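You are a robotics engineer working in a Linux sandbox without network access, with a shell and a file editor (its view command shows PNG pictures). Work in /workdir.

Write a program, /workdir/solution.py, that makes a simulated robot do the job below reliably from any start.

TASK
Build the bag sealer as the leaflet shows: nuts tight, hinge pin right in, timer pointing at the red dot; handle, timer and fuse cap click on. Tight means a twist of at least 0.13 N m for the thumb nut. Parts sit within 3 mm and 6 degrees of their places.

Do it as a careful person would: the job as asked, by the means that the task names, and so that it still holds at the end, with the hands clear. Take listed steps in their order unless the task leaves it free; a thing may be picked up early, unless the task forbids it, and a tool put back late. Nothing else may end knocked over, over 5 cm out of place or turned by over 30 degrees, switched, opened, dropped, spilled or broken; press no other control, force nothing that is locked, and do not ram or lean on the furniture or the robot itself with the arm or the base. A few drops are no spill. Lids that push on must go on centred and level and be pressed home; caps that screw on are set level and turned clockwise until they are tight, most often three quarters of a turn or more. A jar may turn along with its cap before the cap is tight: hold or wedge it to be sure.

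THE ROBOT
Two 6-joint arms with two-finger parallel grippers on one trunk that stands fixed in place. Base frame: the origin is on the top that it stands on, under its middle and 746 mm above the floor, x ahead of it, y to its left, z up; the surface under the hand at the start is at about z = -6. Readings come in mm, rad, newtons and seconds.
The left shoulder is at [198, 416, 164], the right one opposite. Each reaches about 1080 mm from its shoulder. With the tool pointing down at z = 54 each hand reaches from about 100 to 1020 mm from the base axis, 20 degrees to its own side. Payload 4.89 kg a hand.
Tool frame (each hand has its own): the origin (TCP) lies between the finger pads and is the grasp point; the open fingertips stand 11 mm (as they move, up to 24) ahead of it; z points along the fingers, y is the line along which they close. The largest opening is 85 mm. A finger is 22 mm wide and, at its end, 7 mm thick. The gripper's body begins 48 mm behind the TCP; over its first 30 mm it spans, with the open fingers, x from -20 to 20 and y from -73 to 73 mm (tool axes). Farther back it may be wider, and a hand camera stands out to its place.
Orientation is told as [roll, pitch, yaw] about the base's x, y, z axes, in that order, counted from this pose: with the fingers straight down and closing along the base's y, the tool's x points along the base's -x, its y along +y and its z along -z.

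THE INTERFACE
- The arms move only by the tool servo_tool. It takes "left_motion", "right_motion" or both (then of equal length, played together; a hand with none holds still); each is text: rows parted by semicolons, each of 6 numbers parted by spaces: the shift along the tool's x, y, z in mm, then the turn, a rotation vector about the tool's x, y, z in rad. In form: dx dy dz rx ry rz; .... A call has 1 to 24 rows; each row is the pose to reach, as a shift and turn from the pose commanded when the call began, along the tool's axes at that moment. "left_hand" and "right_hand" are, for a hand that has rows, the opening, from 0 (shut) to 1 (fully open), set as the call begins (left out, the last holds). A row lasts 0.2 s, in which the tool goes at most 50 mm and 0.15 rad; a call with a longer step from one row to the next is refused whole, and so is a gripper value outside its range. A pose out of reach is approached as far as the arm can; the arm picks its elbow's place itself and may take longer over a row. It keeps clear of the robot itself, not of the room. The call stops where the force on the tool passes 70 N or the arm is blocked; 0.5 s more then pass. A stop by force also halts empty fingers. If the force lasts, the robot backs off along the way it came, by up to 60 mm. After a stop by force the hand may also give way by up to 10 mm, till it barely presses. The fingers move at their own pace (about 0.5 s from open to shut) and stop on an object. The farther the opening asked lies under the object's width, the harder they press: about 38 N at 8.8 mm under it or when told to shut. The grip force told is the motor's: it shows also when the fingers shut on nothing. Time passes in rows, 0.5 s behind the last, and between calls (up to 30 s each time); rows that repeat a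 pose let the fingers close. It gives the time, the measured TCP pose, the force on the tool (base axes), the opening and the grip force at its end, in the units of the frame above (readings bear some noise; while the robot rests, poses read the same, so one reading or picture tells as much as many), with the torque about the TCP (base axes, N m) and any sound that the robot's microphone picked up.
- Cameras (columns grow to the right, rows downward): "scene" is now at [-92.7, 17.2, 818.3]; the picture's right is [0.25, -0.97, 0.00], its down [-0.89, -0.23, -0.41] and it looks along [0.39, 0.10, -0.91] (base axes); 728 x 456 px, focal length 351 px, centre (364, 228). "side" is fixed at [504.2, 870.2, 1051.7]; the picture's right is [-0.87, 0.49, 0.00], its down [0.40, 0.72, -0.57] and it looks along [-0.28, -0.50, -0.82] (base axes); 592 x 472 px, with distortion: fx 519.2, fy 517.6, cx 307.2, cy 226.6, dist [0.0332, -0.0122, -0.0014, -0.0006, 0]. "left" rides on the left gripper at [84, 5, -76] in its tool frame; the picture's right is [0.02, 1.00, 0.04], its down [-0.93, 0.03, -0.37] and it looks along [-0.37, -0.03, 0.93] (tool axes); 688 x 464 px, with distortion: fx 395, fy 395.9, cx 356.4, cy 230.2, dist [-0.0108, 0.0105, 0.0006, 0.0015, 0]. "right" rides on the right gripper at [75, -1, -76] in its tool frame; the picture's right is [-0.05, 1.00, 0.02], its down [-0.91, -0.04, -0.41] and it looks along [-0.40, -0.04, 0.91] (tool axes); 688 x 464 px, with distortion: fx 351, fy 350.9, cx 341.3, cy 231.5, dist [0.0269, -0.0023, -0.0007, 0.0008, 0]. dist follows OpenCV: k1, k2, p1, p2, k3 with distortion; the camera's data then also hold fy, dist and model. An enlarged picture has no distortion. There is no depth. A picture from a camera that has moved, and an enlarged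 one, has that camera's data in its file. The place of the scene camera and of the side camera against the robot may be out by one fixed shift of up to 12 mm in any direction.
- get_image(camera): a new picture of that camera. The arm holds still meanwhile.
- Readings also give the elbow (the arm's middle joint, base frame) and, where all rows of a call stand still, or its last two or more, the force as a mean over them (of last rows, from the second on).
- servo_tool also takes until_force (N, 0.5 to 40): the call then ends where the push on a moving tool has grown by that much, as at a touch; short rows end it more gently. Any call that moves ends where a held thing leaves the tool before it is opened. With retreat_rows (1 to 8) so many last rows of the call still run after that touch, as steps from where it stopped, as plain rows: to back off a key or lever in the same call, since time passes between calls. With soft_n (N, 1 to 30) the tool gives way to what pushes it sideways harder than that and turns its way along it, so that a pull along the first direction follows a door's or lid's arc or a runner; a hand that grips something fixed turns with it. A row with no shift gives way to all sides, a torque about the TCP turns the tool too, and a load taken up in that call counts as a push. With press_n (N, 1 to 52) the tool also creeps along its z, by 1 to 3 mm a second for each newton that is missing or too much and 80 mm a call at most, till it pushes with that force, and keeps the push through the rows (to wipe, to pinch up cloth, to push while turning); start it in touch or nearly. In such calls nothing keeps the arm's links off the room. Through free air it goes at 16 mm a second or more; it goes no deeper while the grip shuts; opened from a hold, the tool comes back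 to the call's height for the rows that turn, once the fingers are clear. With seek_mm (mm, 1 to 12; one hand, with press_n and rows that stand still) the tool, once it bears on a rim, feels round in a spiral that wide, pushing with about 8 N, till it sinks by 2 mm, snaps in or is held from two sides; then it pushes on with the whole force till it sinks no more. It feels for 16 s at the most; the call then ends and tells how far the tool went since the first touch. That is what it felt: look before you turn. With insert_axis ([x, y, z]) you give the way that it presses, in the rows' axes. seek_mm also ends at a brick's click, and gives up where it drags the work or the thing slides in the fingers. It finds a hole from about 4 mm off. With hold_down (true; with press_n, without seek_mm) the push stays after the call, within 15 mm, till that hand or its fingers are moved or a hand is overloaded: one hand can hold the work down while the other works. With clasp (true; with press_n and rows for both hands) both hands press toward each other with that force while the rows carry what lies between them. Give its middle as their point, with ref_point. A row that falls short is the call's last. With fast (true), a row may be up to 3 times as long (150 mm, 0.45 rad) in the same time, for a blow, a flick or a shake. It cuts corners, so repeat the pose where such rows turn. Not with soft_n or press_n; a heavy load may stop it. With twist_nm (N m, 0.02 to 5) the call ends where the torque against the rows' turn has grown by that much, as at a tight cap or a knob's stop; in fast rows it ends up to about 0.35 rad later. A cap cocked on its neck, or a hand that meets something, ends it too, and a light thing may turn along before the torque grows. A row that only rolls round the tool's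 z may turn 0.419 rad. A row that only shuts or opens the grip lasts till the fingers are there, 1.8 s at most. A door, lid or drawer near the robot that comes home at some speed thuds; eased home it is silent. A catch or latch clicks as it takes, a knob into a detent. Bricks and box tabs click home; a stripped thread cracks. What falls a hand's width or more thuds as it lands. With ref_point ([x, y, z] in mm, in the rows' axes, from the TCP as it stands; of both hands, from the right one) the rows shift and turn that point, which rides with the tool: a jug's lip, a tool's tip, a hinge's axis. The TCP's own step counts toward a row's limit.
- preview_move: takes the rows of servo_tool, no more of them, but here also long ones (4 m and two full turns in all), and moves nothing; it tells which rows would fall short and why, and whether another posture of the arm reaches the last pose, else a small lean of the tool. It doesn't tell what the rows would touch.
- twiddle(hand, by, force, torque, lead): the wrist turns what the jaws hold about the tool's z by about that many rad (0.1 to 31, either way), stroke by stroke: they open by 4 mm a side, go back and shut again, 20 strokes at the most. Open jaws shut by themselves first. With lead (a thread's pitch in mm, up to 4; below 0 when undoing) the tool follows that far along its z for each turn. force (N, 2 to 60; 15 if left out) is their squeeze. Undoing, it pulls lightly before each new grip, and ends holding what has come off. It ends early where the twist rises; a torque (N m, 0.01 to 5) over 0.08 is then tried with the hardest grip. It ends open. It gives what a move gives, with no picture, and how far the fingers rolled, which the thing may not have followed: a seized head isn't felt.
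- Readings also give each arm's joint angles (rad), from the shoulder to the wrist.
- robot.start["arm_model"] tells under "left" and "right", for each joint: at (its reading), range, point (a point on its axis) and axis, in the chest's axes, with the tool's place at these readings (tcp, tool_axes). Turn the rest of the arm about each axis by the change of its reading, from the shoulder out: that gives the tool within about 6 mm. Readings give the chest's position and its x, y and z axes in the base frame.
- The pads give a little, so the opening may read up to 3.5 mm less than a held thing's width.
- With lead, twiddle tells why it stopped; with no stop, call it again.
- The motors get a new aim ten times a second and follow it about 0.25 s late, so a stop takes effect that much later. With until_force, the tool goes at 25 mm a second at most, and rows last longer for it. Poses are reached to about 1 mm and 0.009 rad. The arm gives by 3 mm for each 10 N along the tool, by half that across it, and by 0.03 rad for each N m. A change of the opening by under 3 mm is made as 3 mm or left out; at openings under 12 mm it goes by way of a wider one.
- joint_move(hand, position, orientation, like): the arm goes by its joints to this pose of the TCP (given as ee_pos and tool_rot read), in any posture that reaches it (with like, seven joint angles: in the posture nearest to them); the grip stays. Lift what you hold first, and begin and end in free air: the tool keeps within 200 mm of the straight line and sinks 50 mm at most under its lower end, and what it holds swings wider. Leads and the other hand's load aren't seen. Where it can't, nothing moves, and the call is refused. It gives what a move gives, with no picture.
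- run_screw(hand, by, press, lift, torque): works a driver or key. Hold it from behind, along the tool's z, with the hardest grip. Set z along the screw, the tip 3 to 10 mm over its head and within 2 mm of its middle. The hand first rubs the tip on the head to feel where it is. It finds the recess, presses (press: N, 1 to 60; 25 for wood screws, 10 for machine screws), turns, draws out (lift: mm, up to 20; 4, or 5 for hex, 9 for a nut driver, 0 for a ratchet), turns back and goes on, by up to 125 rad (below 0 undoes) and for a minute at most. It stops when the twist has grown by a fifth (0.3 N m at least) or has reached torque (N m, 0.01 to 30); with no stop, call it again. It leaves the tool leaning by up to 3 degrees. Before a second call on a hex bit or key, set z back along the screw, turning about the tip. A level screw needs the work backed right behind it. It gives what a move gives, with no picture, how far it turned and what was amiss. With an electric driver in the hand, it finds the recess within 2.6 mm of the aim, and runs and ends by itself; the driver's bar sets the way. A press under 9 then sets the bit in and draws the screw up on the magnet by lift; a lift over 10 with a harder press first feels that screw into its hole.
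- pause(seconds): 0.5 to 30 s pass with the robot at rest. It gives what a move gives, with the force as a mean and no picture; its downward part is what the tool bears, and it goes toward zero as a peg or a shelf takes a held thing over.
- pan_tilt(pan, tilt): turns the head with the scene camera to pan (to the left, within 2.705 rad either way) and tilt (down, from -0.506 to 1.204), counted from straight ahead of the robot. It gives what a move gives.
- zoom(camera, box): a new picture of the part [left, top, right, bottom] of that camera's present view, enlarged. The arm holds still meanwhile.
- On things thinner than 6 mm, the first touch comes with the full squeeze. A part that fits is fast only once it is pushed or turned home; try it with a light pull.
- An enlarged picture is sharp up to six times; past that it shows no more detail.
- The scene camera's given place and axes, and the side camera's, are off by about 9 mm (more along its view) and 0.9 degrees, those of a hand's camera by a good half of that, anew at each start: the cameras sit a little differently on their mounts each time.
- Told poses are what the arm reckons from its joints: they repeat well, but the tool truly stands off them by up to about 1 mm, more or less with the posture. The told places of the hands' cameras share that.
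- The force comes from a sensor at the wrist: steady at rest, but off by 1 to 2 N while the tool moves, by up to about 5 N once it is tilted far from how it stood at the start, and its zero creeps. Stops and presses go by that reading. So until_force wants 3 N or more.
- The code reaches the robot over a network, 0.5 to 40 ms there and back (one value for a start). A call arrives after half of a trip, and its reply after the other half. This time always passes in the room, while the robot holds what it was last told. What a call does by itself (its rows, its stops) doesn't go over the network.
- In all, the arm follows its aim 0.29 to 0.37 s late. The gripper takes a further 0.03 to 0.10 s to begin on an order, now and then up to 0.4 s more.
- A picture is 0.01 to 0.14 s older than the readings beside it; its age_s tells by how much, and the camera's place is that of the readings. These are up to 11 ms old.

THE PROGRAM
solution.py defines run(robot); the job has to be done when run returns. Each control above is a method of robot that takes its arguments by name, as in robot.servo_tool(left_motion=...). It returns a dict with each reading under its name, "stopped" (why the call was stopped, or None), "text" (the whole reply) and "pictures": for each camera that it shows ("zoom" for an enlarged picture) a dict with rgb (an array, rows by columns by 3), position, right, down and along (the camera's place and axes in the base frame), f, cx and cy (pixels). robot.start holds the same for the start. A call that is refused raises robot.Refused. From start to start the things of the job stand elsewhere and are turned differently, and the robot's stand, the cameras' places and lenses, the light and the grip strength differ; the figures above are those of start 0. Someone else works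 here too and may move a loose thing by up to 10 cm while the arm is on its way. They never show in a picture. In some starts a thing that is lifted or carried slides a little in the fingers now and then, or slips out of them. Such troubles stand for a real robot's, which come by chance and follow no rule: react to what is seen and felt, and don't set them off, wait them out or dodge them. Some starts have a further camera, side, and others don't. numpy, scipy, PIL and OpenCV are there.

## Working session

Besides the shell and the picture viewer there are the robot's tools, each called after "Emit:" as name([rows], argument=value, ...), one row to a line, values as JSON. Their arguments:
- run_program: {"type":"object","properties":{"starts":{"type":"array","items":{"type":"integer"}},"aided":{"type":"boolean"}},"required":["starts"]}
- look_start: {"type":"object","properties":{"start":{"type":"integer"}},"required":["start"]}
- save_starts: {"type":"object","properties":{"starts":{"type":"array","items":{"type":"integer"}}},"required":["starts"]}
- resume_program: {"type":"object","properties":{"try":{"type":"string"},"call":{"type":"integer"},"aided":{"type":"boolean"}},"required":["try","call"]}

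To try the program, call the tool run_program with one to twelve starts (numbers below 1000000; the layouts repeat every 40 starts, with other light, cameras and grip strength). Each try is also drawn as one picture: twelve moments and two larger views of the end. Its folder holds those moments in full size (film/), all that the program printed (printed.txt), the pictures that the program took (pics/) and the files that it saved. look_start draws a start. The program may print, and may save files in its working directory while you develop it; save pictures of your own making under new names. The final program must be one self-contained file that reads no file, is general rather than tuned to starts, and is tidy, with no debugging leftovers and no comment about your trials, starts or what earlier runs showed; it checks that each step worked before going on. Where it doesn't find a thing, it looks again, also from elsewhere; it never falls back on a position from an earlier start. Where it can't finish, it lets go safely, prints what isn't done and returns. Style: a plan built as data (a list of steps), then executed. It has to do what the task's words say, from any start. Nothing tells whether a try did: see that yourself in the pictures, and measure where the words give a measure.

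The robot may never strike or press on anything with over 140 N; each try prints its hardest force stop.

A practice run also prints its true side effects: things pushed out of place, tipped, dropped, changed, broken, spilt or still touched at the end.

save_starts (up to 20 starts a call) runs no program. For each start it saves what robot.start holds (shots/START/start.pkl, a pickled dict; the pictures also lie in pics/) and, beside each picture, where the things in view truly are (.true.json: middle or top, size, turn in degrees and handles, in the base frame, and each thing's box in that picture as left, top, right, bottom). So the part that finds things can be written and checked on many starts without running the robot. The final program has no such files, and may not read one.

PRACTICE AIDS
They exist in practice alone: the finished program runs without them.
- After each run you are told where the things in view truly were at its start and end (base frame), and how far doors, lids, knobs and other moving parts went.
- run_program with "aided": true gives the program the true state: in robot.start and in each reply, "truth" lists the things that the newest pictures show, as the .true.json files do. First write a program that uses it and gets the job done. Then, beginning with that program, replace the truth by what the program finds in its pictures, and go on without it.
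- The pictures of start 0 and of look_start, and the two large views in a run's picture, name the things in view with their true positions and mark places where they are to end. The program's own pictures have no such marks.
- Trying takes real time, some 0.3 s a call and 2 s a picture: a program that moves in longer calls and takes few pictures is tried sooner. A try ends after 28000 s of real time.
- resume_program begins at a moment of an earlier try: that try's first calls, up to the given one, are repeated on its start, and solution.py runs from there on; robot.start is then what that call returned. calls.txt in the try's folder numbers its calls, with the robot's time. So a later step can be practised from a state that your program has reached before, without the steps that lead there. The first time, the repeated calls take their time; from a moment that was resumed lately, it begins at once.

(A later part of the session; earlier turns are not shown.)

```bash
cd /workdir && cat src/d_parts.py src/g_bench.py
```

```text
# ---------------------------------------------------------------- the sealer and its parts
# All sizes are those of a 300 mm body; the pictures tell by how much the real set is smaller or larger.

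DECK = 58.0
STUDS = [(-24 + x, 20 + y) for x, y in ((-70, -25), (70, 25), (70, -25), (-70, 25))]


def body_shape(rough):
    """The body; its rounded outer edges serve only for a rough fit."""
    shape = Shape().solid([(i * x, j * y, z) for x, y, z in ((150, 62, 0), (150, 62, 55.5), (147.5, 59.5, DECK))
                           for i in (-1, 1) for j in (-1, 1)])
    if rough:
        shape.rectangle((-149, 149), (-61.2, 61.2), 57).rectangle((-149.7, 149.7), (-61.8, 61.8), 1)
    shape.rectangle((-125.65, 77.65), (11.33, 28.67), DECK)
    for x, y in STUDS:
        shape.lathe(x, y, [(2.5, DECK), (2.5, 73.2), (1.5, 75)])
    for side in (-1, 1):
        shape.lathe(side * 110 - 24, 20, [(6, DECK), (6, 63)]).lathe(side * 110 - 24, 20, [(2, 63), (2, 68), (1.2, 70)])
        cheek = ((10.5, DECK), (16.5, DECK), (16.5, 103), (13.5, 103), (10.5, 97.7))
        shape.prism((105, 144), [(20 + side * y, z) for y, z in cheek]).ring((125, 20 + side * 16.5, 87), 3.7, EY)
    shape.box((105, 119), (9.5, 30.5), (DECK, 75.8)).box((136.3, 140.3), (9.5, 30.5), (DECK, 90.7))
    shape.lathe(-24, -39, [(3, DECK), (3, 68.2), (2.2, 70.2)]).ring((-44, -39, 58.6), 3.5)
    shape.lathe(31, -44, [(5, DECK), (5, 61.2), (3, 63.3)])
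    return shape.lathe(-127, -44, [(6.9, DECK), (6.9, 75)]).ring((-127, -44, 75), 3.6)


BODY, ROUGH_BODY = body_shape(False), body_shape(True)


def strip_shape():
    shape = Shape().box((-103.5, 103.5), (-2.8, 2.8), (0.3, 0.9))
    for x in (-110, 110):
        shape.lathe(x, 0, [(6.85, 0.3), (6.8, 4.7)]).ring((x, 0, 4.9), 2.55)
    return shape


def cover_shape():
    shape = Shape(limp=True).box((-98, 98), (-33, 33), (0, 0.6)).box((-98, 98), (-10.5, 10.5), (0.6, 7))
    for x, y in itertools.product((-70, 70), (-25, 25)):
        shape.ring((x, y, 0.6), 2.95)
    return shape


def clamp_shape():
    shape = Shape().box((-94.9, 94.9), (-6.9, 6.9), (0, 6))
    for x, z in itertools.product((-70, 70), (0, 6)):
        shape.ring((x, 0, z), 3.1)
    return shape


def arm_shape():
    shape = Shape().box((-140.5, 140.5), (-9.9, 9.9), (10.1, 31.8)).box((-110, 69), (-4.6, 4.6), (0.2, 10.1))
    shape.lathe(-111.5, 0, [(3.4, 31.8), (3.4, 41.8), (2.2, 44)])
    return shape.ring((128.5, -9.9, 21), 3.5, EY).ring((128.5, 9.9, 21), 3.5, EY)


SHAPES = {
    "insulating bar": Shape().box((-100, 100), (-6.8, 6.8), (0.3, 11.7)),
    "heating strip": strip_shape(),
    "non-stick cover": cover_shape(),
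    "clamp strip": clamp_shape(),
    "pressure arm": arm_shape(),
    "thumb nut": Shape().lathe(0, 0, [(8.75, 0.1), (8.75, 11.9)]).ring((0, 0, 11.9), 2.9).ring((0, 0, 0.1), 2.9),
    "ceramic fuse": Shape().lathe(0, 0, [(3.05, 0.2), (3.05, 6.4), (3.05, 25.6), (3.05, 31.8)]),
    "timer knob": Shape().lathe(0, 0, [(12.9, 0.2), (12.85, 16.4)]).ring((0, 0, 0.2), 3.4),
    "fuse cap": Shape().lathe(0, 0, [(10.35, 0.2), (10.35, 22.5)]).ring((0, 0, 0.2), 7.6),
    "hinge pin": Shape().lathe(0, 0, [(1.65, 0), (3, 3.1), (3, 38)]).lathe(0, 0, [(7, 38), (7, 51.6)]),
    "arm handle": Shape().lathe(0, 0, [(10.95, 0.2), (10.95, 12.3)]).ring((0, 0, 0.2), 4.3)
                         .lathe(0, 0, [(10.95, 12.3), (17.95, 16.8), (17.95, 26.8), (13, 31.9)]),
}
# ---------------------------------------------------------------- how the parts can be held

@dataclass(eq=False)
class Grasp:
    pose: np.ndarray        # of the tool, in the part's frame
    width: float
    cost: float


@dataclass(eq=False)
class Kind:
    name: str
    shape: Shape
    grasps: list
    twins: list             # the turns of its own frame that leave it the same
    foci: np.ndarray        # the places where it meets the body, to be looked at closely
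    round: bool
    squeeze: float          # how far under its width the fingers are told to go

    @property
    def spins(self):
        return len(self.twins) >= len(SPINS)


SPINS = [turn(angle * EZ) for angle in np.arange(24) * PI / 12]


def grasps_at(tips, back, across, width, cost):
    """The two grasps, with the camera on either side, whose fingers end at tips and close along across."""
    place = np.asarray(tips, float) + tip_depth(width) * back
    return [Grasp(frame(place, side * np.cross(across, back), -back), width, cost) for side in (1, -1)]


def long_grasps(k, middle, width, depths):
    """Grasps from above, near the middle of a long part; depths are (height of the fingertips, cost)."""
    return [grasp for x in (0, -14, 14, -28, 28) for z, cost in depths
            for grasp in grasps_at((k * middle + x, 0, z), EZ, EY, k * width, cost + abs(x) / 3)]


def side_grasps(k, middle, half_width, height):
    """Grasps of a long part that lies on its side."""
    return [grasp for x in (-28, 28) for side in (-1, 1)
            for grasp in grasps_at((k * middle + x, side * (2 - k * half_width), k * height / 2), side * EY, EZ, k * height, 0)]


def round_grasps(k, radius, low, high, centre, usual=0):
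    """Grasps of a round part by its band from low to high, from all slopes, with the fingertips within its radius."""
    radius, band, grasps = k * radius, k * np.linspace(low, high, 60), []
    for degrees in range(0, 181, 15):
        sin, cos = np.sin(np.radians(degrees)), np.cos(np.radians(degrees))
        beyond = min(radius - 1.3 - 11 * abs(cos), 5) if 20 < degrees < 160 else 0.0
        for z in np.arange(-7.5, band[-1] + 12, 1.5):
            depth, aside = beyond * sin + (band - z) * cos, beyond * cos - (band - z) * sin
            held = band[(depth > 0) & (np.abs(aside) < 10.5)]
            if len(held) and np.ptp(held) > 3.8 and depth.max() < 24:
                cost = (0.1 * abs(degrees - usual) + max(min(np.ptp(band), 11) - np.ptp(held), 0)
                        + 0.1 * abs(held.mean() - k * centre) + 0.1 * abs(depth.max() - 15))
                grasps += grasps_at((-beyond, 0, z), np.array([sin, 0, cos]), EY, 2 * radius, cost)
    return grasps


def catalogue(k):
    """The kinds of parts, for a set of k times the usual size."""
    same, either_way = [np.eye(4)], [np.eye(4), turn(PI * EZ)]

    def any_face(twins, height):
        return twins + [shift(z=k * height) @ turn(PI * EX) @ twin for twin in twins]

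    eyelets = [grasp for x in (-110, 110) for grasp in grasps_at((k * x, 0, 1.2), EZ, EY, k * 13.7, 30)]
    rows = [
        ("insulating bar", long_grasps(k, 0, 13.6, [(3, 0), (8, 9)]) + side_grasps(k, 0, 6.8, 11.7),
         any_face(either_way, 12), (-85, 85)),
        ("heating strip", long_grasps(k, 0, 5.6, [(-1.7, 0)]) + eyelets, either_way, (-110, 110)),
        ("non-stick cover", long_grasps(k, 0, 21, [(2, 0)]), either_way, (-70, 70)),
        ("clamp strip", long_grasps(k, 0, 13.8, [(0, 0), (1.3, 2)]) + side_grasps(k, 0, 6.9, 6),
         any_face(either_way, 6), (-75, 75)),
        ("pressure arm", long_grasps(k, -3, 19.8, [(12, 0)]) + side_grasps(k, -3, 9.9, 31.8), same, (-115, 120)),
        ("thumb nut", round_grasps(k, 8.75, 0.5, 11.5, 6), any_face(SPINS, 12), (0,)),
        ("ceramic fuse", round_grasps(k, 3.05, 0.5, 31.5, 16), any_face(SPINS, 32), (0,)),
        ("timer knob", round_grasps(k, 12.9, 0.5, 16, 8), same, (0,)),
        ("fuse cap", round_grasps(k, 10.35, 0.5, 22, 13), SPINS, (0,)),
        ("hinge pin", round_grasps(k, 7, 38.5, 51, 36, usual=90), SPINS, (0,)),
        ("arm handle", round_grasps(k, 17.95, 17, 26.6, 19), SPINS, (0,)),
    ]
    kinds = {}
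    for name, grasps, twins, foci in rows:
        shape = SHAPES[name].scaled(k)
        kinds[name] = Kind(name, shape, grasps, twins, np.array([(k * x, 0, shape.middle[2]) for x in foci]),
                           len(foci) == 1, 2.5 if shape.limp else 9.0)
    return kinds


@lru_cache(maxsize=None)
def hand_points(gap):
    """Points all over the fingers and the gripper's body, in the tool's frame."""
    points = [(x, y, -48) for x in (-20, 20) for y in np.linspace(-1, 1, 9) * (gap / 5 + 56)]
    for box in finger_boxes(gap):
        step = 3.7 if box[0, 1] < 15 else 10
        xs, ys = (np.linspace(low, high, int((high - low) / step) + 2) for low, high in box[:2])
        points += [(x, y, box[2, 1] - z) for x in xs for y in ys for z in (0, 5, 12, 24)
                   if z == 0 or x in box[0] or y in box[1]]
    return np.array(points + [(x, y, -55) for x in (65, 90, 115) for y in (-28, 0, 28)], float)


def clearance(points, things, enough=5.0):
    """How near the points come to the things (shape, pose)."""
    least = enough
    for shape, pose in things:
        local = apply(inverse(pose), points)
        near = (np.abs(local - shape.middle) < np.ptp(shape.corners, axis=0) / 2 + enough).all(1)
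        if near.any():
            least = min(least, shape.distance(local[near]).min())
    return least


# ---------------------------------------------------------------- what is where

@dataclass(eq=False)
class Part:
    kind: Kind
    local: np.ndarray       # its pose on what carries it
    carrier: str = "table"  # "table" while it lies loose, a hand, or "body" once it is fitted
    sag: float = 0.0
    hand: str = None        # the hand that works on it on the body
    tries: int = 0          # how often it was to be seated in the present grip
    shunned: list = field(default_factory=list)     # tool poses in which the fingers have been at it before


class Bench:
    """The body and the parts, as last seen."""

    def __init__(self, rig, body, scale):
        self.rig, self.body, self.scale, self.height = rig, body, scale, body[2, 3]
        self.shape, self.rough_shape = BODY.scaled(scale), ROUGH_BODY.scaled(scale)
        self.kinds, self.parts = catalogue(scale), []
        self.lost = {}          # by kind, where a part went missing
        self.boards = []        # balls round the places where parts were first found
        self.refresh()

    def on_body(self, points):
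        return apply(self.body, self.scale * np.asarray(points, float))

    def seat(self, step):
        base = next((level(place_of(self.pose(part)), yaw_of(self.pose(part)))
                     for part in self.parts if part.kind.name == step.on), self.body)
        return base @ resized(step.seat, self.scale)

    def carrier_pose(self, carrier):
        return self.rig.pose(carrier) if carrier in HANDS else self.body if carrier == "body" else np.eye(4)

    def pose(self, part):
        return self.carrier_pose(part.carrier) @ part.local

    def put(self, part, pose, carrier=None):
        part.carrier = carrier or part.carrier
        part.local = inverse(self.carrier_pose(part.carrier)) @ pose
        if part not in self.parts:
            self.parts.append(part)
        self.refresh()

    def forget(self, part):
        self.lost[part.kind.name] = place_of(self.pose(part))
        self.parts = [other for other in self.parts if other is not part]
        self.refresh()

    def missing(self, name):
        return sum(step.name == name for step in PLAN) - sum(part.kind.name == name for part in self.parts)

    def held(self, hand):
        return next((part for part in self.parts if part.carrier == hand), None)

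    def things(self, but=None):
        """The body and all known parts, as (shape, pose)."""
        return [(self.shape, self.body)] + [(part.kind.shape, self.pose(part)) for part in self.parts if part is not but]

    def refresh(self):
        """Tell the arms what they carry and what stands in their way."""
        body = [(x, y, 35, 48) for x in range(-120, 121, 40) for y in (-30, 30)] + [(125, 20, 85, 30)]
        clutter = [np.c_[self.on_body(np.array(body)[:, :3]), np.array(body)[:, 3]]]
        self.rig.loads = {hand: NO_BALLS for hand in HANDS}
        for part in self.parts:
            balls = part.kind.shape.balls()
            if part.carrier in HANDS:
                self.rig.loads[part.carrier] = np.c_[apply(part.local, balls[:, :3]), balls[:, 3]]
            else:
                clutter.append(np.c_[apply(self.pose(part), balls[:, :3]), balls[:, 3]])
        self.rig.clutter = np.vstack(clutter)
```

```bash
cd /workdir && cat src/j_grasp.py src/k_fit.py
```

```text
# ---------------------------------------------------------------- choosing a grasp

MOST_LEAN = 1.15


def load_of(kind, hold):
    balls = kind.shape.balls()
    return np.c_[apply(hold, balls[:, :3]), balls[:, 3]]


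def posture_cost(rig, hand, poses, load=None):
    """How awkward it is for the arm to go through these poses; the first is the one that it works in."""
    ease = rig.ease(hand, poses, load) if lean(poses[0]) < MOST_LEAN else -1
    if ease < 4:
        return np.inf
    joints = joints_for(hand, poses[0])
    strain = 8 * max(0.9 - joints[2], joints[2] - 2.4, 0) + 60 * max(joints[0] - 0.95, 0) + 0.4 * joints[5] ** 2
    return 5 * lean(poses[0]) + 0.2 * max(35 - ease, 0) + strain


def crowding_cost(clear):
    return np.inf if clear < -1.5 else max(4 - clear, 0) + 12 * max(1 - clear, 0)


def seating(bench, step, hand, hold, width, limit=np.inf, twins=None):
    """The best way to bring the part to its seat in this hold: (cost, twin, how far short of it to let go)."""
    kind, seat = bench.kinds[step.name], bench.seat(step)
    things = [(bench.shape, bench.body)] + [(p.kind.shape, bench.pose(p)) for p in bench.parts if p.carrier == "body"]
    fingers = np.vstack([hand_points(round(width)), hand_points(opened(width, 6))])
    best = (limit, None, None)
    for twin in twins or kind.twins:
        goal, short = seat @ twin @ inverse(hold), 0.0
        while lean(goal) < MOST_LEAN and short < step.safe * bench.scale and 5 * lean(goal) + 0.4 * short < best[0]:
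            clear = clearance(apply(shift(*short * seat[:3, 2]) @ goal, fingers), things, 2)
            if clear >= 1:
                hover = raised(shift(*(step.entry + step.margin) * seat[:3, 2]) @ goal, 45)
                cost = posture_cost(bench.rig, hand, [goal, hover], load_of(kind, hold)) + 0.4 * short + 2 - clear
                best = min(best, (cost, twin, short), key=lambda way: way[0])
                break
            short += 1.3 - clear
    return best


EXCHANGES = [level((x, y, z), yaw) for z in (170, 250) for x in (330, 250, 410) for y in (0, 120, -120)
             for yaw in np.arange(12) * PI / 6]


def handing(bench, step, hand, hold, width, limit=np.inf):
    """The best way to pass a long part to the other hand for seating: (cost, the part's pose then, that hand's choice)."""
    rig, kind, taker, own = bench.rig, bench.kinds[step.name], OTHER[hand], inverse(hold)
    best = (limit, None, None)
    for grasp in kind.grasps:
        apart, other = grasp.pose[0, 3] - own[0, 3], inverse(grasp.pose)
        if kind.round or grasp.pose[0, 0] * apart < 50 or own[0, 0] * apart > 0 or grasp.pose[:3, 2] @ own[:3, 2] > 0.5:
            continue
        onward = grasp.cost + seating(bench, step, taker, other, grasp.width, best[0])[0]
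        tilt = swung(shift(*-kind.shape.middle), np.zeros(3), grasp.pose[:3, 2] + own[:3, 2], -EZ)
        for place in EXCHANGES:
            giving, taking = place @ tilt @ own, place @ tilt @ grasp.pose
            if onward + 8.5 < best[0] and mirrored(hand, giving)[1, 2] > 0:
                cost = onward + posture_cost(rig, hand, [giving, giving @ shift(z=-70)], load_of(kind, hold))
                if cost + 4 < best[0]:
                    cost += posture_cost(rig, taker, [taking, taking @ shift(z=-70)])
                    links = [rig.sweep(side, [pose])[:sum(LINK_BALLS)] for side, pose in ((hand, giving), (taker, taking))]
                    if cost < best[0] and ball_gap(*links) > 30:
                        best = cost, place @ tilt, Choice(cost, taker, other, grasp.width, opened(grasp.width, 12))
    return best


def bare_places(bench, kind):
    """Level poses on the table that are well away from the body, the boards and the robot's feet, the handiest first."""
    rig = bench.rig
    leaflet = np.c_[apply(rig.leaflet, [(90, y, 0) for y in (-140, 0, 140)]), np.full(3, 110)]
    taken = np.vstack([*bench.boards, rig.clutter, leaflet, MAST[0]] + [(*ARM_FOOT * (1, side, 0), 110) for side in (-1, 1)])
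    points = apply(rig.table, plan_grid((-660, -130), (-560, 561), 40, 0)).reshape(-1, 3)
    places = []
    for yaw in np.arange(12) * PI / 6:
        covered = points[:, None] + np.linspace(-1, 1, 5)[:, None] * kind.shape.corners[:, 0].max() * heading(yaw)
        room = (norm(covered[:, :, None, :2] - taken[:, :2]) - taken[:, 3]).min((1, 2))
        costs = np.maximum(90 - room, 0) + 0.12 * norm(points - place_of(bench.body)) + 8 * rig.dice.random(len(points))
        places += [(costs[index], level(points[index], yaw)) for index in np.argsort(costs)[:15] if room[index] > 12]
    return [place for _, place in sorted(places, key=lambda place: place[0])]


def laying(kind, hold):
    """The best way to lay a held part down, upright if that can be: (cost, its pose on a level place)."""
    side = unit(-hold[2, :3] * (kind.round, 1, 0) + 1e-6 * EY)
    for cost, up in ((0, EZ), (25, side), (70, -EZ)):
        pose = inverse(frame(kind.shape.middle, np.roll(up, 1) if kind.round else EX, up))
        if lean(pose @ inverse(hold)) < MOST_LEAN:
            break
    return cost + 5 * lean(pose @ inverse(hold)), raised(pose, -apply(pose, kind.shape.corners)[:, 2].min())


def takings(bench, part):
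    """The ways to close the fingers on a loose part, cheapest first: (cost, grasp, the part in the tool's frame)."""
    pose, kind = bench.pose(part), part.kind
    floor = apply(pose, kind.shape.corners)[:, 2].min()
    floor -= 0.2 if kind.round or floor < bench.height + 12.5 else 5
    spins = [turn(np.arctan2(pose[2, 1], pose[2, 0]) * EZ) @ spin for spin in SPINS] if kind.round else [np.eye(4)]
    ways = []
    for grasp, spin in itertools.product(kind.grasps, spins):
        goal = pose @ spin @ grasp.pose
        if goal[2, 2] < -np.cos(MOST_LEAN) and abs(goal[2, 1]) < 0.3 and (
                apply(goal, hand_points(round(grasp.width)))[:, 2].min() > floor + 1):
            tried = sum((goal[:3, 1] @ other[:3, 1]) ** 2 * np.exp(-norm(offset(goal, other)[:3]) / 8) for other in part.shunned)
            ways.append((grasp.cost + 5 * lean(goal) + 12 * tried, grasp, inverse(spin @ grasp.pose)))
    return sorted(ways, key=lambda way: way[0])


@dataclass
class Choice:
    cost: float
    hand: str = None
    hold: np.ndarray = None     # the part in the tool's frame
    width: float = 0.0
    opening: int = 0


def finger_room(goal, width, things):
    """The cost of getting the fingers round a part among these things, and the opening to come with."""
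    options = []
    for opening, cost in ((opened(width, 9), 0), (opened(width, 5), 2)):
        points = np.vstack([hand_points(round(width)), hand_points(opening), hand_points(opening) - 18 * EZ])
        options.append((cost + crowding_cost(clearance(apply(goal, points), things)), opening))
    return min(options)


def choose(bench, part, onward):
    """The best hand and grasp for a loose part; onward(hand, hold, width, limit) is the cost of what is to follow."""
    best, things, known = Choice(500.0), bench.things(but=part), {}
    for (cost, grasp, hold), hand in itertools.product(takings(bench, part), HANDS):
        if cost > best.cost - 2:
            break
        goal, limit = bench.pose(part) @ inverse(hold), best.cost - cost
        if known.get((hand, grasp), 0) > limit - 0.5:
            continue
        cost += posture_cost(bench.rig, hand, [goal, goal @ shift(z=-55), raised(goal, 90)]) - 5 * lean(goal)
        if cost < best.cost - 0.5:
            later = known.get((hand, grasp)) or onward(hand, hold, grasp.width, limit)[0]
            known[hand, grasp] = later if part.kind.spins else 0
            cost += later
        if cost < best.cost - 0.5:
            crowding, opening = finger_room(goal, grasp.width, things)
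            best = min(best, Choice(cost + crowding, hand, hold, grasp.width, opening), key=lambda choice: choice.cost)
    return best


# ---------------------------------------------------------------- taking a part

def pick(bench, part, choice):
    """Look at the part closely from two sides, take it from the table or from the other hand, and lift it."""
    rig, hand, kind, pose, giver = bench.rig, choice.hand, part.kind, bench.pose(part), part.carrier
    goal, middle = pose @ inverse(choice.hold), apply(pose, part.kind.shape.middle)
    near, avoid = goal @ shift(z=-55), rig.balls(giver) if giver in HANDS else FAR_AWAY
    asides = [turned_about(goal @ shift(-15, 0, -back), middle, angle * goal[:3, axis])
              for axis, angle in ((0, 0.5), (0, -0.5), (1, 0.4), (1, -0.4), (0, 0.25), (0, -0.25), (0, 0)) for back in (100, 60)]
    aside = next((aside for aside in asides if rig.ease(hand, [aside, near]) > 10 and rig.route(hand, aside, avoid)[0] >= 0
                  and clearance(apply(aside, hand_points(60)), bench.things(), 8) >= 8), near)
    rig.travel(hand, aside, 60, then=[near, goal], alone=giver in HANDS)
    views = close_ups(bench, hand, kind, pose, 10)
    rig.move(hand, near, settle=1)
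    views += close_ups(bench, hand, kind, pose, 8)
    fit = fit_part(kind, pose, views, bench.things(but=part), sag=part.sag)
    log("pick fit", fit.score, fit.weakest, fit.count, offset(pose, fit.pose) * (1, 1, 1, 57, 57, 57), "z", fit.pose[2, 3] - bench.height, "sag", fit.sag)  # DEV
    if fit.score < 0.45 or fit.weakest < 0.25:
        if giver not in HANDS:
            bench.forget(part)
        raise Trouble("it is no longer where it was seen")
    part.sag = fit.sag
    bench.put(part, with_pointer(kind, fit.pose, views))
    if norm(offset(pose, bench.pose(part)) * (1, 1, 1, 25, 25, 25)) > 5:
        raise Trouble("it lies otherwise than it seemed")
    goal = bench.pose(part) @ inverse(choice.hold)
    over = tip_depth(choice.width) - apply(choice.hold, kind.shape.corners)[:, 2].min() + 3
    rig.move(hand, goal @ shift(z=-over), choice.opening)
    rig.land(hand, goal @ shift(z=-over), apply(goal, (0, 0, 20)), (0.4, 0.4, 0.35, 0.004, 0.004, 0.004))
    part.shunned.append(goal)
    if rig.push(hand, over * goal[:3, 2], 4.5, 4.0) > 1.3:
        rig.move(hand, near)
        raise Trouble("the fingers met something beside it")
    gap = rig.grip(hand, choice.width - kind.squeeze)
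    if not -4.5 < gap - choice.width < 2.0:
        rig.release(hand)
        raise Trouble(f"the fingers closed to {gap:.1f} mm, not to {choice.width:.1f}")
    bench.put(part, bench.pose(part), hand)
    part.tries = 0
    if giver in HANDS:
        rig.release(giver, 70)
    if rig.push(hand, 36 * EZ, 9, 9.0) > 8:
        let_go(bench, part)
        raise Trouble("it does not come up")


def let_go(bench, part, carrier="table"):
    hand = part.carrier
    bench.put(part, bench.pose(part), carrier)
    bench.rig.release(hand)


def set_down(bench, part, step=None):
    """Lay the held part on a bare place of the table, if possible so that it can be taken from there for the step."""
    rig, hand, kind = bench.rig, part.carrier, part.kind
    poses = (place @ laying(kind, part.local)[1] for place in bare_places(bench, kind))
    poses = list(itertools.islice((pose for pose in poses if posture_cost(
        rig, hand, [raised(pose, height) @ inverse(part.local) for height in (0, 90)], rig.loads[hand]) < 15), 40))
    if not poses:
        raise Trouble(f"there is no place to set the {kind.name} down")
    pose = next((pose for pose in poses[::2] if step is None
                 or choose(bench, Part(kind, pose), partial(seating, bench, step)).cost < 70), poses[0])
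    log("handing down", place_of(pose), pose[:3, 2])  # DEV
    rig.travel(hand, raised(pose, 30) @ inverse(part.local), then=[pose @ inverse(part.local)])
    rig.push(hand, -36 * EZ, 4, 2.0)
    rig.move(hand, raised(rig.pose(hand), 1.2))
    let_go(bench, part)


def lying_over(bench, part):
    """Another loose part that lies across this one, if there is any."""
    outline = apply(bench.pose(part), part.kind.shape.edges(1000 * EZ, 4)[0])
    above = np.vstack([outline + height * EZ for height in (6, 14, 22, 30)])
    return next((other for other in bench.parts if other is not part and other.carrier == "table"
                 and clearance(above, [(other.kind.shape, bench.pose(other))]) < -1), None)


def fetch(bench, part, step):
    """Pick the part up: so that it can be seated, else passed on, else laid down in a better way."""
    upper = lying_over(bench, part)
    purposes = [] if upper else [partial(seating, bench, step), partial(handing, bench, step)]
    part = upper or part
    for onward in purposes + [lambda hand, hold, *_: laying(part.kind, hold)]:
        choice = choose(bench, part, onward)
        log("choice", part.kind.name, choice.cost, choice.hand, choice.opening, None if choice.hold is None else (apply(inverse(choice.hold), (0, 0, tip_depth(choice.width))), choice.hold[2, :3]))  # DEV
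        if choice.hand:
            pick(bench, part, choice)
            return set_down(bench, part) if upper else None
    raise Trouble(f"neither hand can get at the {part.kind.name}")
# ---------------------------------------------------------------- watching the work with both cameras

def watch(bench, hand, kind, pose, poses):
    """Put the other hand's camera where it sees the part at this pose from another side than the working hand's."""
    rig, watcher = bench.rig, OTHER[hand]
    needed, foci = rig.sweep(hand, [rig.pose(hand), *poses]), apply(pose, kind.foci)
    points = (foci[:, None] + circle(3 * EZ, EZ, 9, 6)[0]).reshape(-1, 3)
    blinds, bulk = [(finger_shape(rig.gap(hand), 0), poses[0]), (bench.shape, bench.body)], rig.bulk(hand, joints_for(hand, poses[0]))
    centre, own_eye = foci.mean(0), place_of(poses[0] @ rig.mount(hand))
    options = []
    for view in [rig.pose(watcher)] + [rig.aimed(watcher, centre, distance, yaw, pitch) for distance in (230, 300, 400)
                                       for yaw in np.arange(16) * PI / 8 for pitch in (-0.3, -0.55)]:
        joints, eye = joints_for(watcher, view), place_of(view @ rig.mount(watcher))
        if joints is not None:
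            seen = rig.frames(watcher, view, points) & in_sight(eye, points, blinds + [(finger_shape(FULL_GAP, 4), view)], bulk)
            spread = norm(np.cross(unit(eye - centre), unit(own_eye - centre)))
            effort = np.abs(joints - rig.joints(watcher)).max()
            options.append((seen.mean() * min(spread, 0.85) - norm(eye - centre) / 1500 - 0.04 * effort - 0.05 * (effort > 0.02), view))
    for _, view in sorted(options, key=lambda option: -option[0]):
        if rig.ease(watcher, [view]) > 12 and ball_gap(rig.balls(watcher, joints_for(watcher, view)), needed) > 32:
            clear, way, _ = rig.route(watcher, view, rig.balls(hand))
            if clear >= 0:
                rig.follow(watcher, way, FULL_GAP, settle=1)
                return
    rig.make_way(watcher, needed)


def both_views(bench, hand, part):
    """Close-ups of a part on or over the body by both cameras, which the body itself brings into agreement."""
    rig, views = bench.rig, []
    bench.body[2, 3] = bench.height
    for eye, slack in ((OTHER[hand], (3, 3, 1, 0.002, 0.002, 0.02)), (hand, (0.6, 0.6, 0.25, 0, 0, 0.0007))):
        if not rig.frames(eye, rig.pose(eye), apply(bench.pose(part), [part.kind.shape.middle])).all():
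            continue
        own = close_ups(bench, eye, part.kind, bench.pose(part), 12) + [rig.look(eye, bench.on_body(LANDMARKS), 30)]
        fit = fit_edges(bench.shape, bench.body, own, slack, (3, 1.5, 0.8, 0.5, 0.35), 1.0, bench.things()[1:])
        log("  body", eye, fit.score, fit.count, offset(bench.body, fit.pose) * (1, 1, 1, 57, 57, 57))  # DEV
        if fit.score < 0.45 and fit.count > 150:
            bench.body = find_body(bench, OTHER[hand])
            bench.refresh()
            raise Trouble("the body no longer stands where it stood")
        if eye == hand:
            bench.body = fit.pose
        else:
            moved, play = offset(bench.body, fit.pose) * (1, 1, 0, 0, 0, 1), np.array([0.8, 0.8, 0, 0, 0, 0.0025])
            bench.body = nudged(bench.body, moved - np.clip(moved, -play, play))
        for view in own:
            view.pose = bench.body @ inverse(fit.pose) @ view.pose
        views += own
    return views


def measure(bench, hand, part, guesses=()):
    """See where the part is, in the fingers or on the body: as expected, as a guess has it, or slid or tipped from there."""
    kind, views = part.kind, both_views(bench, hand, part)
    pose, tool, blinds = bench.pose(part), bench.rig.pose(hand), bench.things(but=part)
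    sags = (0, 4, 7) if kind.shape.limp else (0,)
    fit = best_fit([fit_part(kind, start, views, blinds, sag=sag) for start in (pose, *guesses) for sag in sags])
    if fit.score < 0.6 or fit.weakest < 0.4:
        log("  poor", fit.score, fit.weakest, fit.count)  # DEV
        starts = [shift(*slide * tool[:3, axis]) @ pose for axis in (0, 2) for slide in (-12, -6, 6, 12)]
        starts += [turned_about(pose, apply(tool, (0, 0, 15)), swing / kind.shape.radius * tool[:3, 1]) for swing in (-16, -8, 8, 16)]
        fit = best_fit([fit] + [fit_part(kind, start, views, blinds, (6, 4, 2, 1, 0.5), fit.sag) for start in starts])
    axes = bench.rig.pose(hand)[:3, :3]  # DEV
    log("  part", fit.score, fit.weakest, fit.count, np.r_[offset(pose, fit.pose)[:3] @ axes, 57 * offset(pose, fit.pose)[3:] @ axes], fit.sag)  # DEV
    if fit.score < 0.35:
        if part.carrier not in HANDS:
            bench.forget(part)
        raise Trouble("it does not show where it should be")
    part.sag = fit.sag
    bench.put(part, with_pointer(kind, fit.pose, views))


def misfit(bench, part, step):
    """How the part stands off its seat: how far sideways and how high at the worst of its foci, and by what turn."""
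    local = inverse(bench.seat(step)) @ bench.pose(part)
    twin = max(part.kind.twins, key=lambda twin: np.trace(inverse(twin) @ local))
    shifts = apply(local, sagged(part.kind.foci, part.sag)) - apply(twin, part.kind.foci)
    angles = turn_of(local @ inverse(twin)) * (1, 1, not part.kind.spins)
    log("  misfit", shifts.ravel(), np.degrees(angles))  # DEV
    return norm(shifts[:, :2]).max(), shifts[:, 2].max(), angles


def inspect(bench, part, step):
    """Look how a part that has been let go sits; it may have sunk toward its seat."""
    rig, seat, pose = bench.rig, bench.seat(step), bench.pose(part)
    middle = apply(pose, part.kind.shape.middle)
    if part.hand is None or norm(place_of(rig.pose(part.hand)) - middle) > 100:
        part.hand = look_down(bench, middle, 200)
        watch(bench, part.hand, part.kind, pose, [rig.pose(part.hand)])
    high = (middle - apply(seat, part.kind.shape.middle)) @ seat[:3, 2]
    measure(bench, part.hand, part, [shift(*-sunk * seat[:3, 2]) @ pose for sunk in np.arange(high, 2, -4)])
    return misfit(bench, part, step)


# ---------------------------------------------------------------- setting a part in

FINE, FINE_ROUND = (0.22, 0.22, 0.6, 0.003, 0.003, 0.0018), (0.25, 0.25, 0.35, 0.006, 0.006, 0.006)
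OVER_ALL = 112.0        # a height that clears all of the body


def set_in(bench, part, step, twin):
    """Carry the held part to its seat, line it up by sight, lower it till it bears or the fingers must stop, and let go."""
    rig, hand, kind = bench.rig, part.carrier, part.kind
    part.hand = hand

    def seated(height):
        return bench.seat(step) @ shift(z=height) @ twin

    def tool(height):
        return seated(height) @ inverse(part.local)

    def height():
        return (place_of(rig.pose(hand)) - place_of(tool(0))) @ axis

    def lower(goal):
        return rig.push(hand, (goal - height()) * axis, 5) if height() > goal + 0.7 else 0.0

    entry, axis = step.entry * bench.scale, bench.seat(step)[:3, 2]
    hover = entry + step.margin
    rig.travel(hand, raised(tool(hover), max(bench.on_body(OVER_ALL * EZ)[2] - seated(hover)[2, 3], 20)), then=[tool(0)], settle=0)
    watch(bench, hand, kind, seated(hover), [tool(hover), tool(0), raised(tool(0), 70)])
    measure(bench, hand, part)
    rig.move(hand, tool(hover + max(part.sag, 0)), stride=12, settle=1)
    measure(bench, hand, part)
    hover += max(part.sag, 0)
    short = seating(bench, step, hand, part.local, rig.gap(hand), twins=[twin])[2]
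    if short is None:
        raise Trouble("it has slid in the fingers")
    rig.land(hand, tool(hover), place_of(seated(hover)), FINE_ROUND if kind.round else FINE)
    if kind.shape.limp:
        lower(entry + part.sag - 2)
        rig.wiggle(hand, -2 * axis)
    if lower(short) > 2.5 and height() > step.bears + 2.5:
        log("STUCK", step.name, height())  # DEV
        rig.wiggle(hand, -1.2 * axis)
        if lower(short) > 2.5 and height() > step.bears + 2.5:
            stuck = height()
            rig.move(hand, tool(hover), stride=8)
            raise Trouble(f"it bears {stuck:.0f} mm short of its seat")
    log("SET IN", step.name, "short", short, "height", height())  # DEV
    if step.push:
        rig.bear(hand, -axis, step.push, lambda: rig.clicks > 0 or height() < short + 1)
        log("PUSHED", height(), rig.clicks)  # DEV
    if step.slide:
        rig.push(hand, step.slide * bench.body[:3, 0], 4, 1.2)
    let_go(bench, part, "body")


def deliver(bench, part, step):
    """Seat the held part; if its grip does not allow that or has failed twice, pass it on or lay it down."""
    rig, hand = bench.rig, part.carrier
    part.tries += 1
    if part.tries <= 3:
        twin = seating(bench, step, hand, part.local, rig.gap(hand))[1]
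        if twin is not None:
            return set_in(bench, part, step, twin)
        _, pose, choice = handing(bench, step, hand, part.local, rig.gap(hand))
        log("handing", None if pose is None else (place_of(pose), yaw_of(pose), choice.cost))  # DEV
        if choice:
            giving = pose @ inverse(part.local)
            rig.travel(hand, giving, then=[giving @ shift(z=-70)])
            return pick(bench, part, choice)
    set_down(bench, part, step)
```

```bash
cd /workdir && cat src/l_secure.py src/y_plan.py
```

```text
# ---------------------------------------------------------------- making a part fast

def reach(bench, part, poses, gap, turns=(0,)):
    """Bring a hand to 25 mm over the handiest of these tool poses, from which it must be free to make the turns."""
    rig, things = bench.rig, bench.things(but=part)
    options = []
    for hand, pose in itertools.product(HANDS, poses):
        work = [pose @ turn(angle * EZ) for angle in turns]
        cost = posture_cost(rig, hand, work) + crowding_cost(clearance(apply(raised(pose, 1), hand_points(gap)), things))
        if cost < np.inf:
            options.append((cost + 3 * np.abs(joints_for(hand, pose) - rig.joints(hand)).max() + 4 * (hand != part.hand), hand, work))
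    if not options:
        raise Trouble("neither hand can get at it on the body")
    _, part.hand, work = min(options, key=lambda option: option[0])
    here, over = rig.pose(part.hand), raised(work[0], 25)
    if norm(offset(here, over) * (1, 1, 0, 60, 60, 20)) < 15:
        rig.make_way(OTHER[part.hand], rig.sweep(part.hand, [over, *work]))
        rig.move(part.hand, over, gap, settle=2)
    else:
        rig.travel(part.hand, over, gap, then=work)
    return work[0]


def press(bench, part, point, force, done=lambda height: False):
    """Press straight down on the point with shut fingers; tells how high over it they bear."""
    rig = bench.rig
    pose = reach(bench, part, [tool_pose(point + tip_depth(0) * EZ, yaw_of(bench.body) + yaw) for yaw in np.arange(12) * PI / 6], 0)

    def height():
        return rig.pose(part.hand)[2, 3] - pose[2, 3]

    rig.land(part.hand, raised(pose, 25), point, (0.4, 0.4, 2, 0.01, 0.01, 0.1))
    rig.push(part.hand, -28 * EZ, 6, 3.0)
    rig.bear(part.hand, -EZ, force, lambda: height() < -3 or done(height()))
    borne = height()
    log("PRESS", force, borne, rig.clicks)  # DEV
    rig.move(part.hand, raised(pose, 32), stride=16)
    return borne


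def require(bench, part, holds, complaint):
    """A part that does not sit as it should counts as loose again, to be taken off and set anew."""
    if not holds:
        bench.put(part, bench.pose(part), "table")
        raise Trouble(complaint)


def bed(bench, part, step):
    """See that a long part lies flat in its place; where there is doubt, press its ends down and feel their height."""
    aside, high, _ = inspect(bench, part, step)
    if aside > 2 or high > 1.3 or part.kind.shape.limp:
        require(bench, part, aside < 6, f"it lies {aside:.0f} mm beside its place")
        ends = apply(bench.seat(step), bench.scale * np.array(step.top) * [(1, 1, 1), (-1, 1, 1)])
        high = max(press(bench, part, end, 10) for end in ends)
        require(bench, part, high < 1.6, f"an end stands {high:.1f} mm high")
        aside, high, _ = inspect(bench, part, step)
        require(bench, part, aside < 3 and high < 3, f"it lies {aside:.1f} mm aside and {high:.1f} mm high")


def screw(bench, part, step):
    """Run the nut down its stud till the twist tells that it is tight."""
    rig, width = bench.rig, part.kind.grasps[0].width
    aside, high, _ = inspect(bench, part, step)
    require(bench, part, aside < 2.5 and high < step.bears + 3, "it does not sit on its stud")
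    place = apply(bench.seat(step), (0, 0, 4.2 + tip_depth(width)))
    pose = reach(bench, part, [tool_pose(place, yaw) for yaw in np.arange(24) * PI / 12], opened(width, 10), np.linspace(0, 2.7, 7))
    for _ in range(8):
        rig.land(part.hand, pose, place_of(bench.seat(step)), (0.35, 0.35, 0.6, 0.006, 0.006, 0.1))
        reply = rig.call("twiddle", hand=part.hand, by=10.4, force=20, torque=NUT_TORQUE, lead=0.8)
        rig.aims[part.hand] = rig.pose(part.hand)
        log("TW", reply["stopped"], rig.joints(part.hand)[5])  # DEV
        if reply["stopped"] or "\nstopped" in reply["text"]:
            break
    rig.grip(part.hand, opened(width, 12))
    rig.move(part.hand, raised(rig.aims[part.hand], 35), stride=12)
    high = inspect(bench, part, step)[1]
    if "torque asked" not in reply["text"] or high > 2:
        raise Trouble(f"it is not tight, and stands {high:.1f} mm high")


def sink(bench, part, step):
    """Press the fuse down into its holder."""
    aside, high, angles = inspect(bench, part, step)
    require(bench, part, aside < 2.5 and norm(angles) < 0.2, "it does not stand in its holder")
    top = apply(bench.seat(step), bench.scale * np.array(step.top))
    for force in (36, 48, 56):
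        high = press(bench, part, top, force, lambda height: height < 0.5)
        bench.put(part, raised(bench.seat(step), high))
        if high < 1.5:
            return
    log("FUSE HIGH", high)  # DEV


def click(bench, part, step):
    """Press the part on till it clicks."""
    rig = bench.rig
    aside, high, angles = inspect(bench, part, step)
    if rig.clicks <= 0 or high > 1.5:
        require(bench, part, aside < 2.5 and norm(angles[:2]) < 0.2 and abs(angles[2]) < 0.06, "it is not set on straight")
        top = apply(bench.seat(step), bench.scale * np.array(step.top))
        press(bench, part, top, 60, lambda height: rig.clicks > 0 and height < 1.2)
        aside, high, angles = inspect(bench, part, step)
    if rig.clicks <= 0 or high > 2:
        raise Trouble(f"it has not clicked on, and stands {high:.1f} mm high")
    require(bench, part, aside < 2.5 and norm(angles) < 0.09, "it has clicked on askew")


def drive(bench, part, step):
    """Push the pin right in with the side of the shut fingers."""
    rig = bench.rig
    aside, out, _ = inspect(bench, part, step)
    require(bench, part, aside < 3, "it does not stick in its hole")
    if out > 0.8:
        seat = bench.seat(step)
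        place = apply(seat, bench.scale * np.array(step.top) + (0, 0, 11 + out + 5)) + (tip_depth(0) - 7) * EZ
        yaw = np.arctan2(seat[1, 2], seat[0, 2])
        pose = reach(bench, part, [tool_pose(place, yaw), tool_pose(place, yaw + PI)], 0)
        rig.move(part.hand, pose, stride=12)
        rig.push(part.hand, -(out + 7) * seat[:3, 2], 5, 1.0)
        rig.follow(part.hand, [pose, raised(pose, 35)])
        out = inspect(bench, part, step)[1]
    if out > 1.5:
        raise Trouble(f"it stands {out:.1f} mm out")
# ---------------------------------------------------------------- the plan

NUT_TORQUE = 0.2        # N m; the task asks for 0.13 at least
MOST_MOVES = 24         # for one step


@dataclass(eq=False)
class Step:
    name: str
    seat: np.ndarray        # the part's pose on the body, or on the part named by on; it goes in against its z axis
    secure: object          # what makes it fast and checks it, once it is let go
    top: tuple              # where it may be pressed
    entry: float            # at this height over its seat it first meets what takes it
    safe: float             # up to this height it may be let go
    bears: float = 0.0      # at this height it stops unless it is pushed or turned
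    margin: float = 4.0     # how far over the entry it is lined up
    push: float = 0.0       # N with which it is pushed on while in the fingers
    slide: float = 0.0      # how far it is slid along the body, up to a stop
    on: str = None


PLAN = [
    Step("insulating bar", shift(-24, 20, 51), bed, (80, 0, 12), entry=7, safe=6.3, margin=7),
    Step("heating strip", shift(-24, 20, 63), bed, (84, 0, 1), entry=7, safe=5.5),
    Step("non-stick cover", shift(-24, 20, 58), bed, (72, 0, 7), entry=17, safe=8, margin=5),
    *[Step("clamp strip", shift(-24, y, 59), bed, (54, 0, 6), entry=16, safe=13) for y in (-5, 45)],
    *[Step("thumb nut", shift(x, y, 65), screw, (0, 0, 12), entry=10, safe=7, bears=5) for x, y in STUDS],
    Step("ceramic fuse", shift(-127, -44, 58), sink, (0, 0, 32), entry=17, safe=12, bears=15, push=22),
    Step("fuse cap", shift(-127, -44, 70), click, (0, 0, 24), entry=20, safe=10, bears=9, margin=10, push=18),
    Step("timer knob", level((-24, -39, 59), PI), click, (0, 0, 17), entry=11.2, safe=7, bears=1.5),
    Step("pressure arm", shift(-4.3, 20, 66), bed, (85, 0, 32), entry=36, safe=4, slide=3),
    Step("hinge pin", frame((125, 41.5, 87), EZ, -EY), drive, (0, 0, 52), entry=38, safe=12),
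    Step("arm handle", shift(-111.5, 0, 32), click, (0, 0, 32), entry=12, safe=7, bears=1, push=18, on="pressure arm"),
]


def find(bench, step):
    """A loose part of the step's kind. One that has fallen right into its place counts as set in."""
    if bench.missing(step.name):
        search(bench, [step.name])
    loose = [part for part in bench.parts if part.kind.name == step.name and part.carrier == "table"]
    if not loose:
        raise Trouble("it was not found")
    part = min(loose, key=lambda part: misfit(bench, part, step)[0])
    aside, high, angles = misfit(bench, part, step)
    if aside < 2 and high < step.safe and norm(angles) < 0.1:
        bench.put(part, bench.pose(part), "body")
    return part


def recover(bench, troubles):
    """Note what has been lost from the fingers; when troubles keep coming, begin afresh from waiting postures."""
    rig = bench.rig
    for hand in HANDS:
        if bench.held(hand) and not rig.holds(hand):
            bench.forget(bench.held(hand))
    if troubles > 1:
        for hand in HANDS:
            with suppress(Trouble):
                rig.withdraw(hand)


def carry_out(bench, step):
    """Do whatever the state of the step's part calls for next, till it is fast; tells whether that was reached."""
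    part, troubles = None, []
    bench.rig.clicks = 0
    for _ in range(MOST_MOVES):
        try:
            stray = next((held for held in map(bench.held, HANDS) if held and held is not part), None)
            if stray:
                set_down(bench, stray)
            elif part not in bench.parts:
                part = find(bench, step)
            elif part.carrier == "table":
                fetch(bench, part, step)
            elif part.carrier in HANDS:
                deliver(bench, part, step)
            else:
                step.secure(bench, part, step)
                return True
        except Trouble as trouble:
            print(f"{step.name}: {trouble}")
            troubles.append(str(trouble))
            recover(bench, len(troubles))
            if troubles.count(troubles[-1]) > (6 if part in bench.parts else 2):
                break
    return False


def clear_hands(rig, bench):
    """Lay down whatever is still held, and take both hands away from the work."""
    for hand in HANDS:
        with suppress(Trouble):
            if bench and bench.held(hand):
                set_down(bench, bench.held(hand))
        with suppress(Trouble):
            rig.withdraw(hand)


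def run(robot):
    rig, bench, steps = Rig(robot), None, list(PLAN)
    try:
        TAG[0] = "cal"  # DEV
        bench = set_up(rig)
        TAG[0] = "survey"; _G.update(body=bench.body.copy(), scale=bench.scale, table=rig.table, leaflet=rig.leaflet)  # DEV
        search(bench, LOOKS)
        bench.boards.append(rig.clutter)
        log("MISSING", [n for n in LOOKS if bench.missing(n)]); _B.append(bench)  # DEV
        while steps and carry_out(bench, steps[0]):
            steps.pop(0)
    except Trouble as trouble:
        print(trouble)
    clear_hands(rig, bench)
    print("Not done: " + ", ".join(step.name for step in steps) if steps else "The bag sealer is built.")
```

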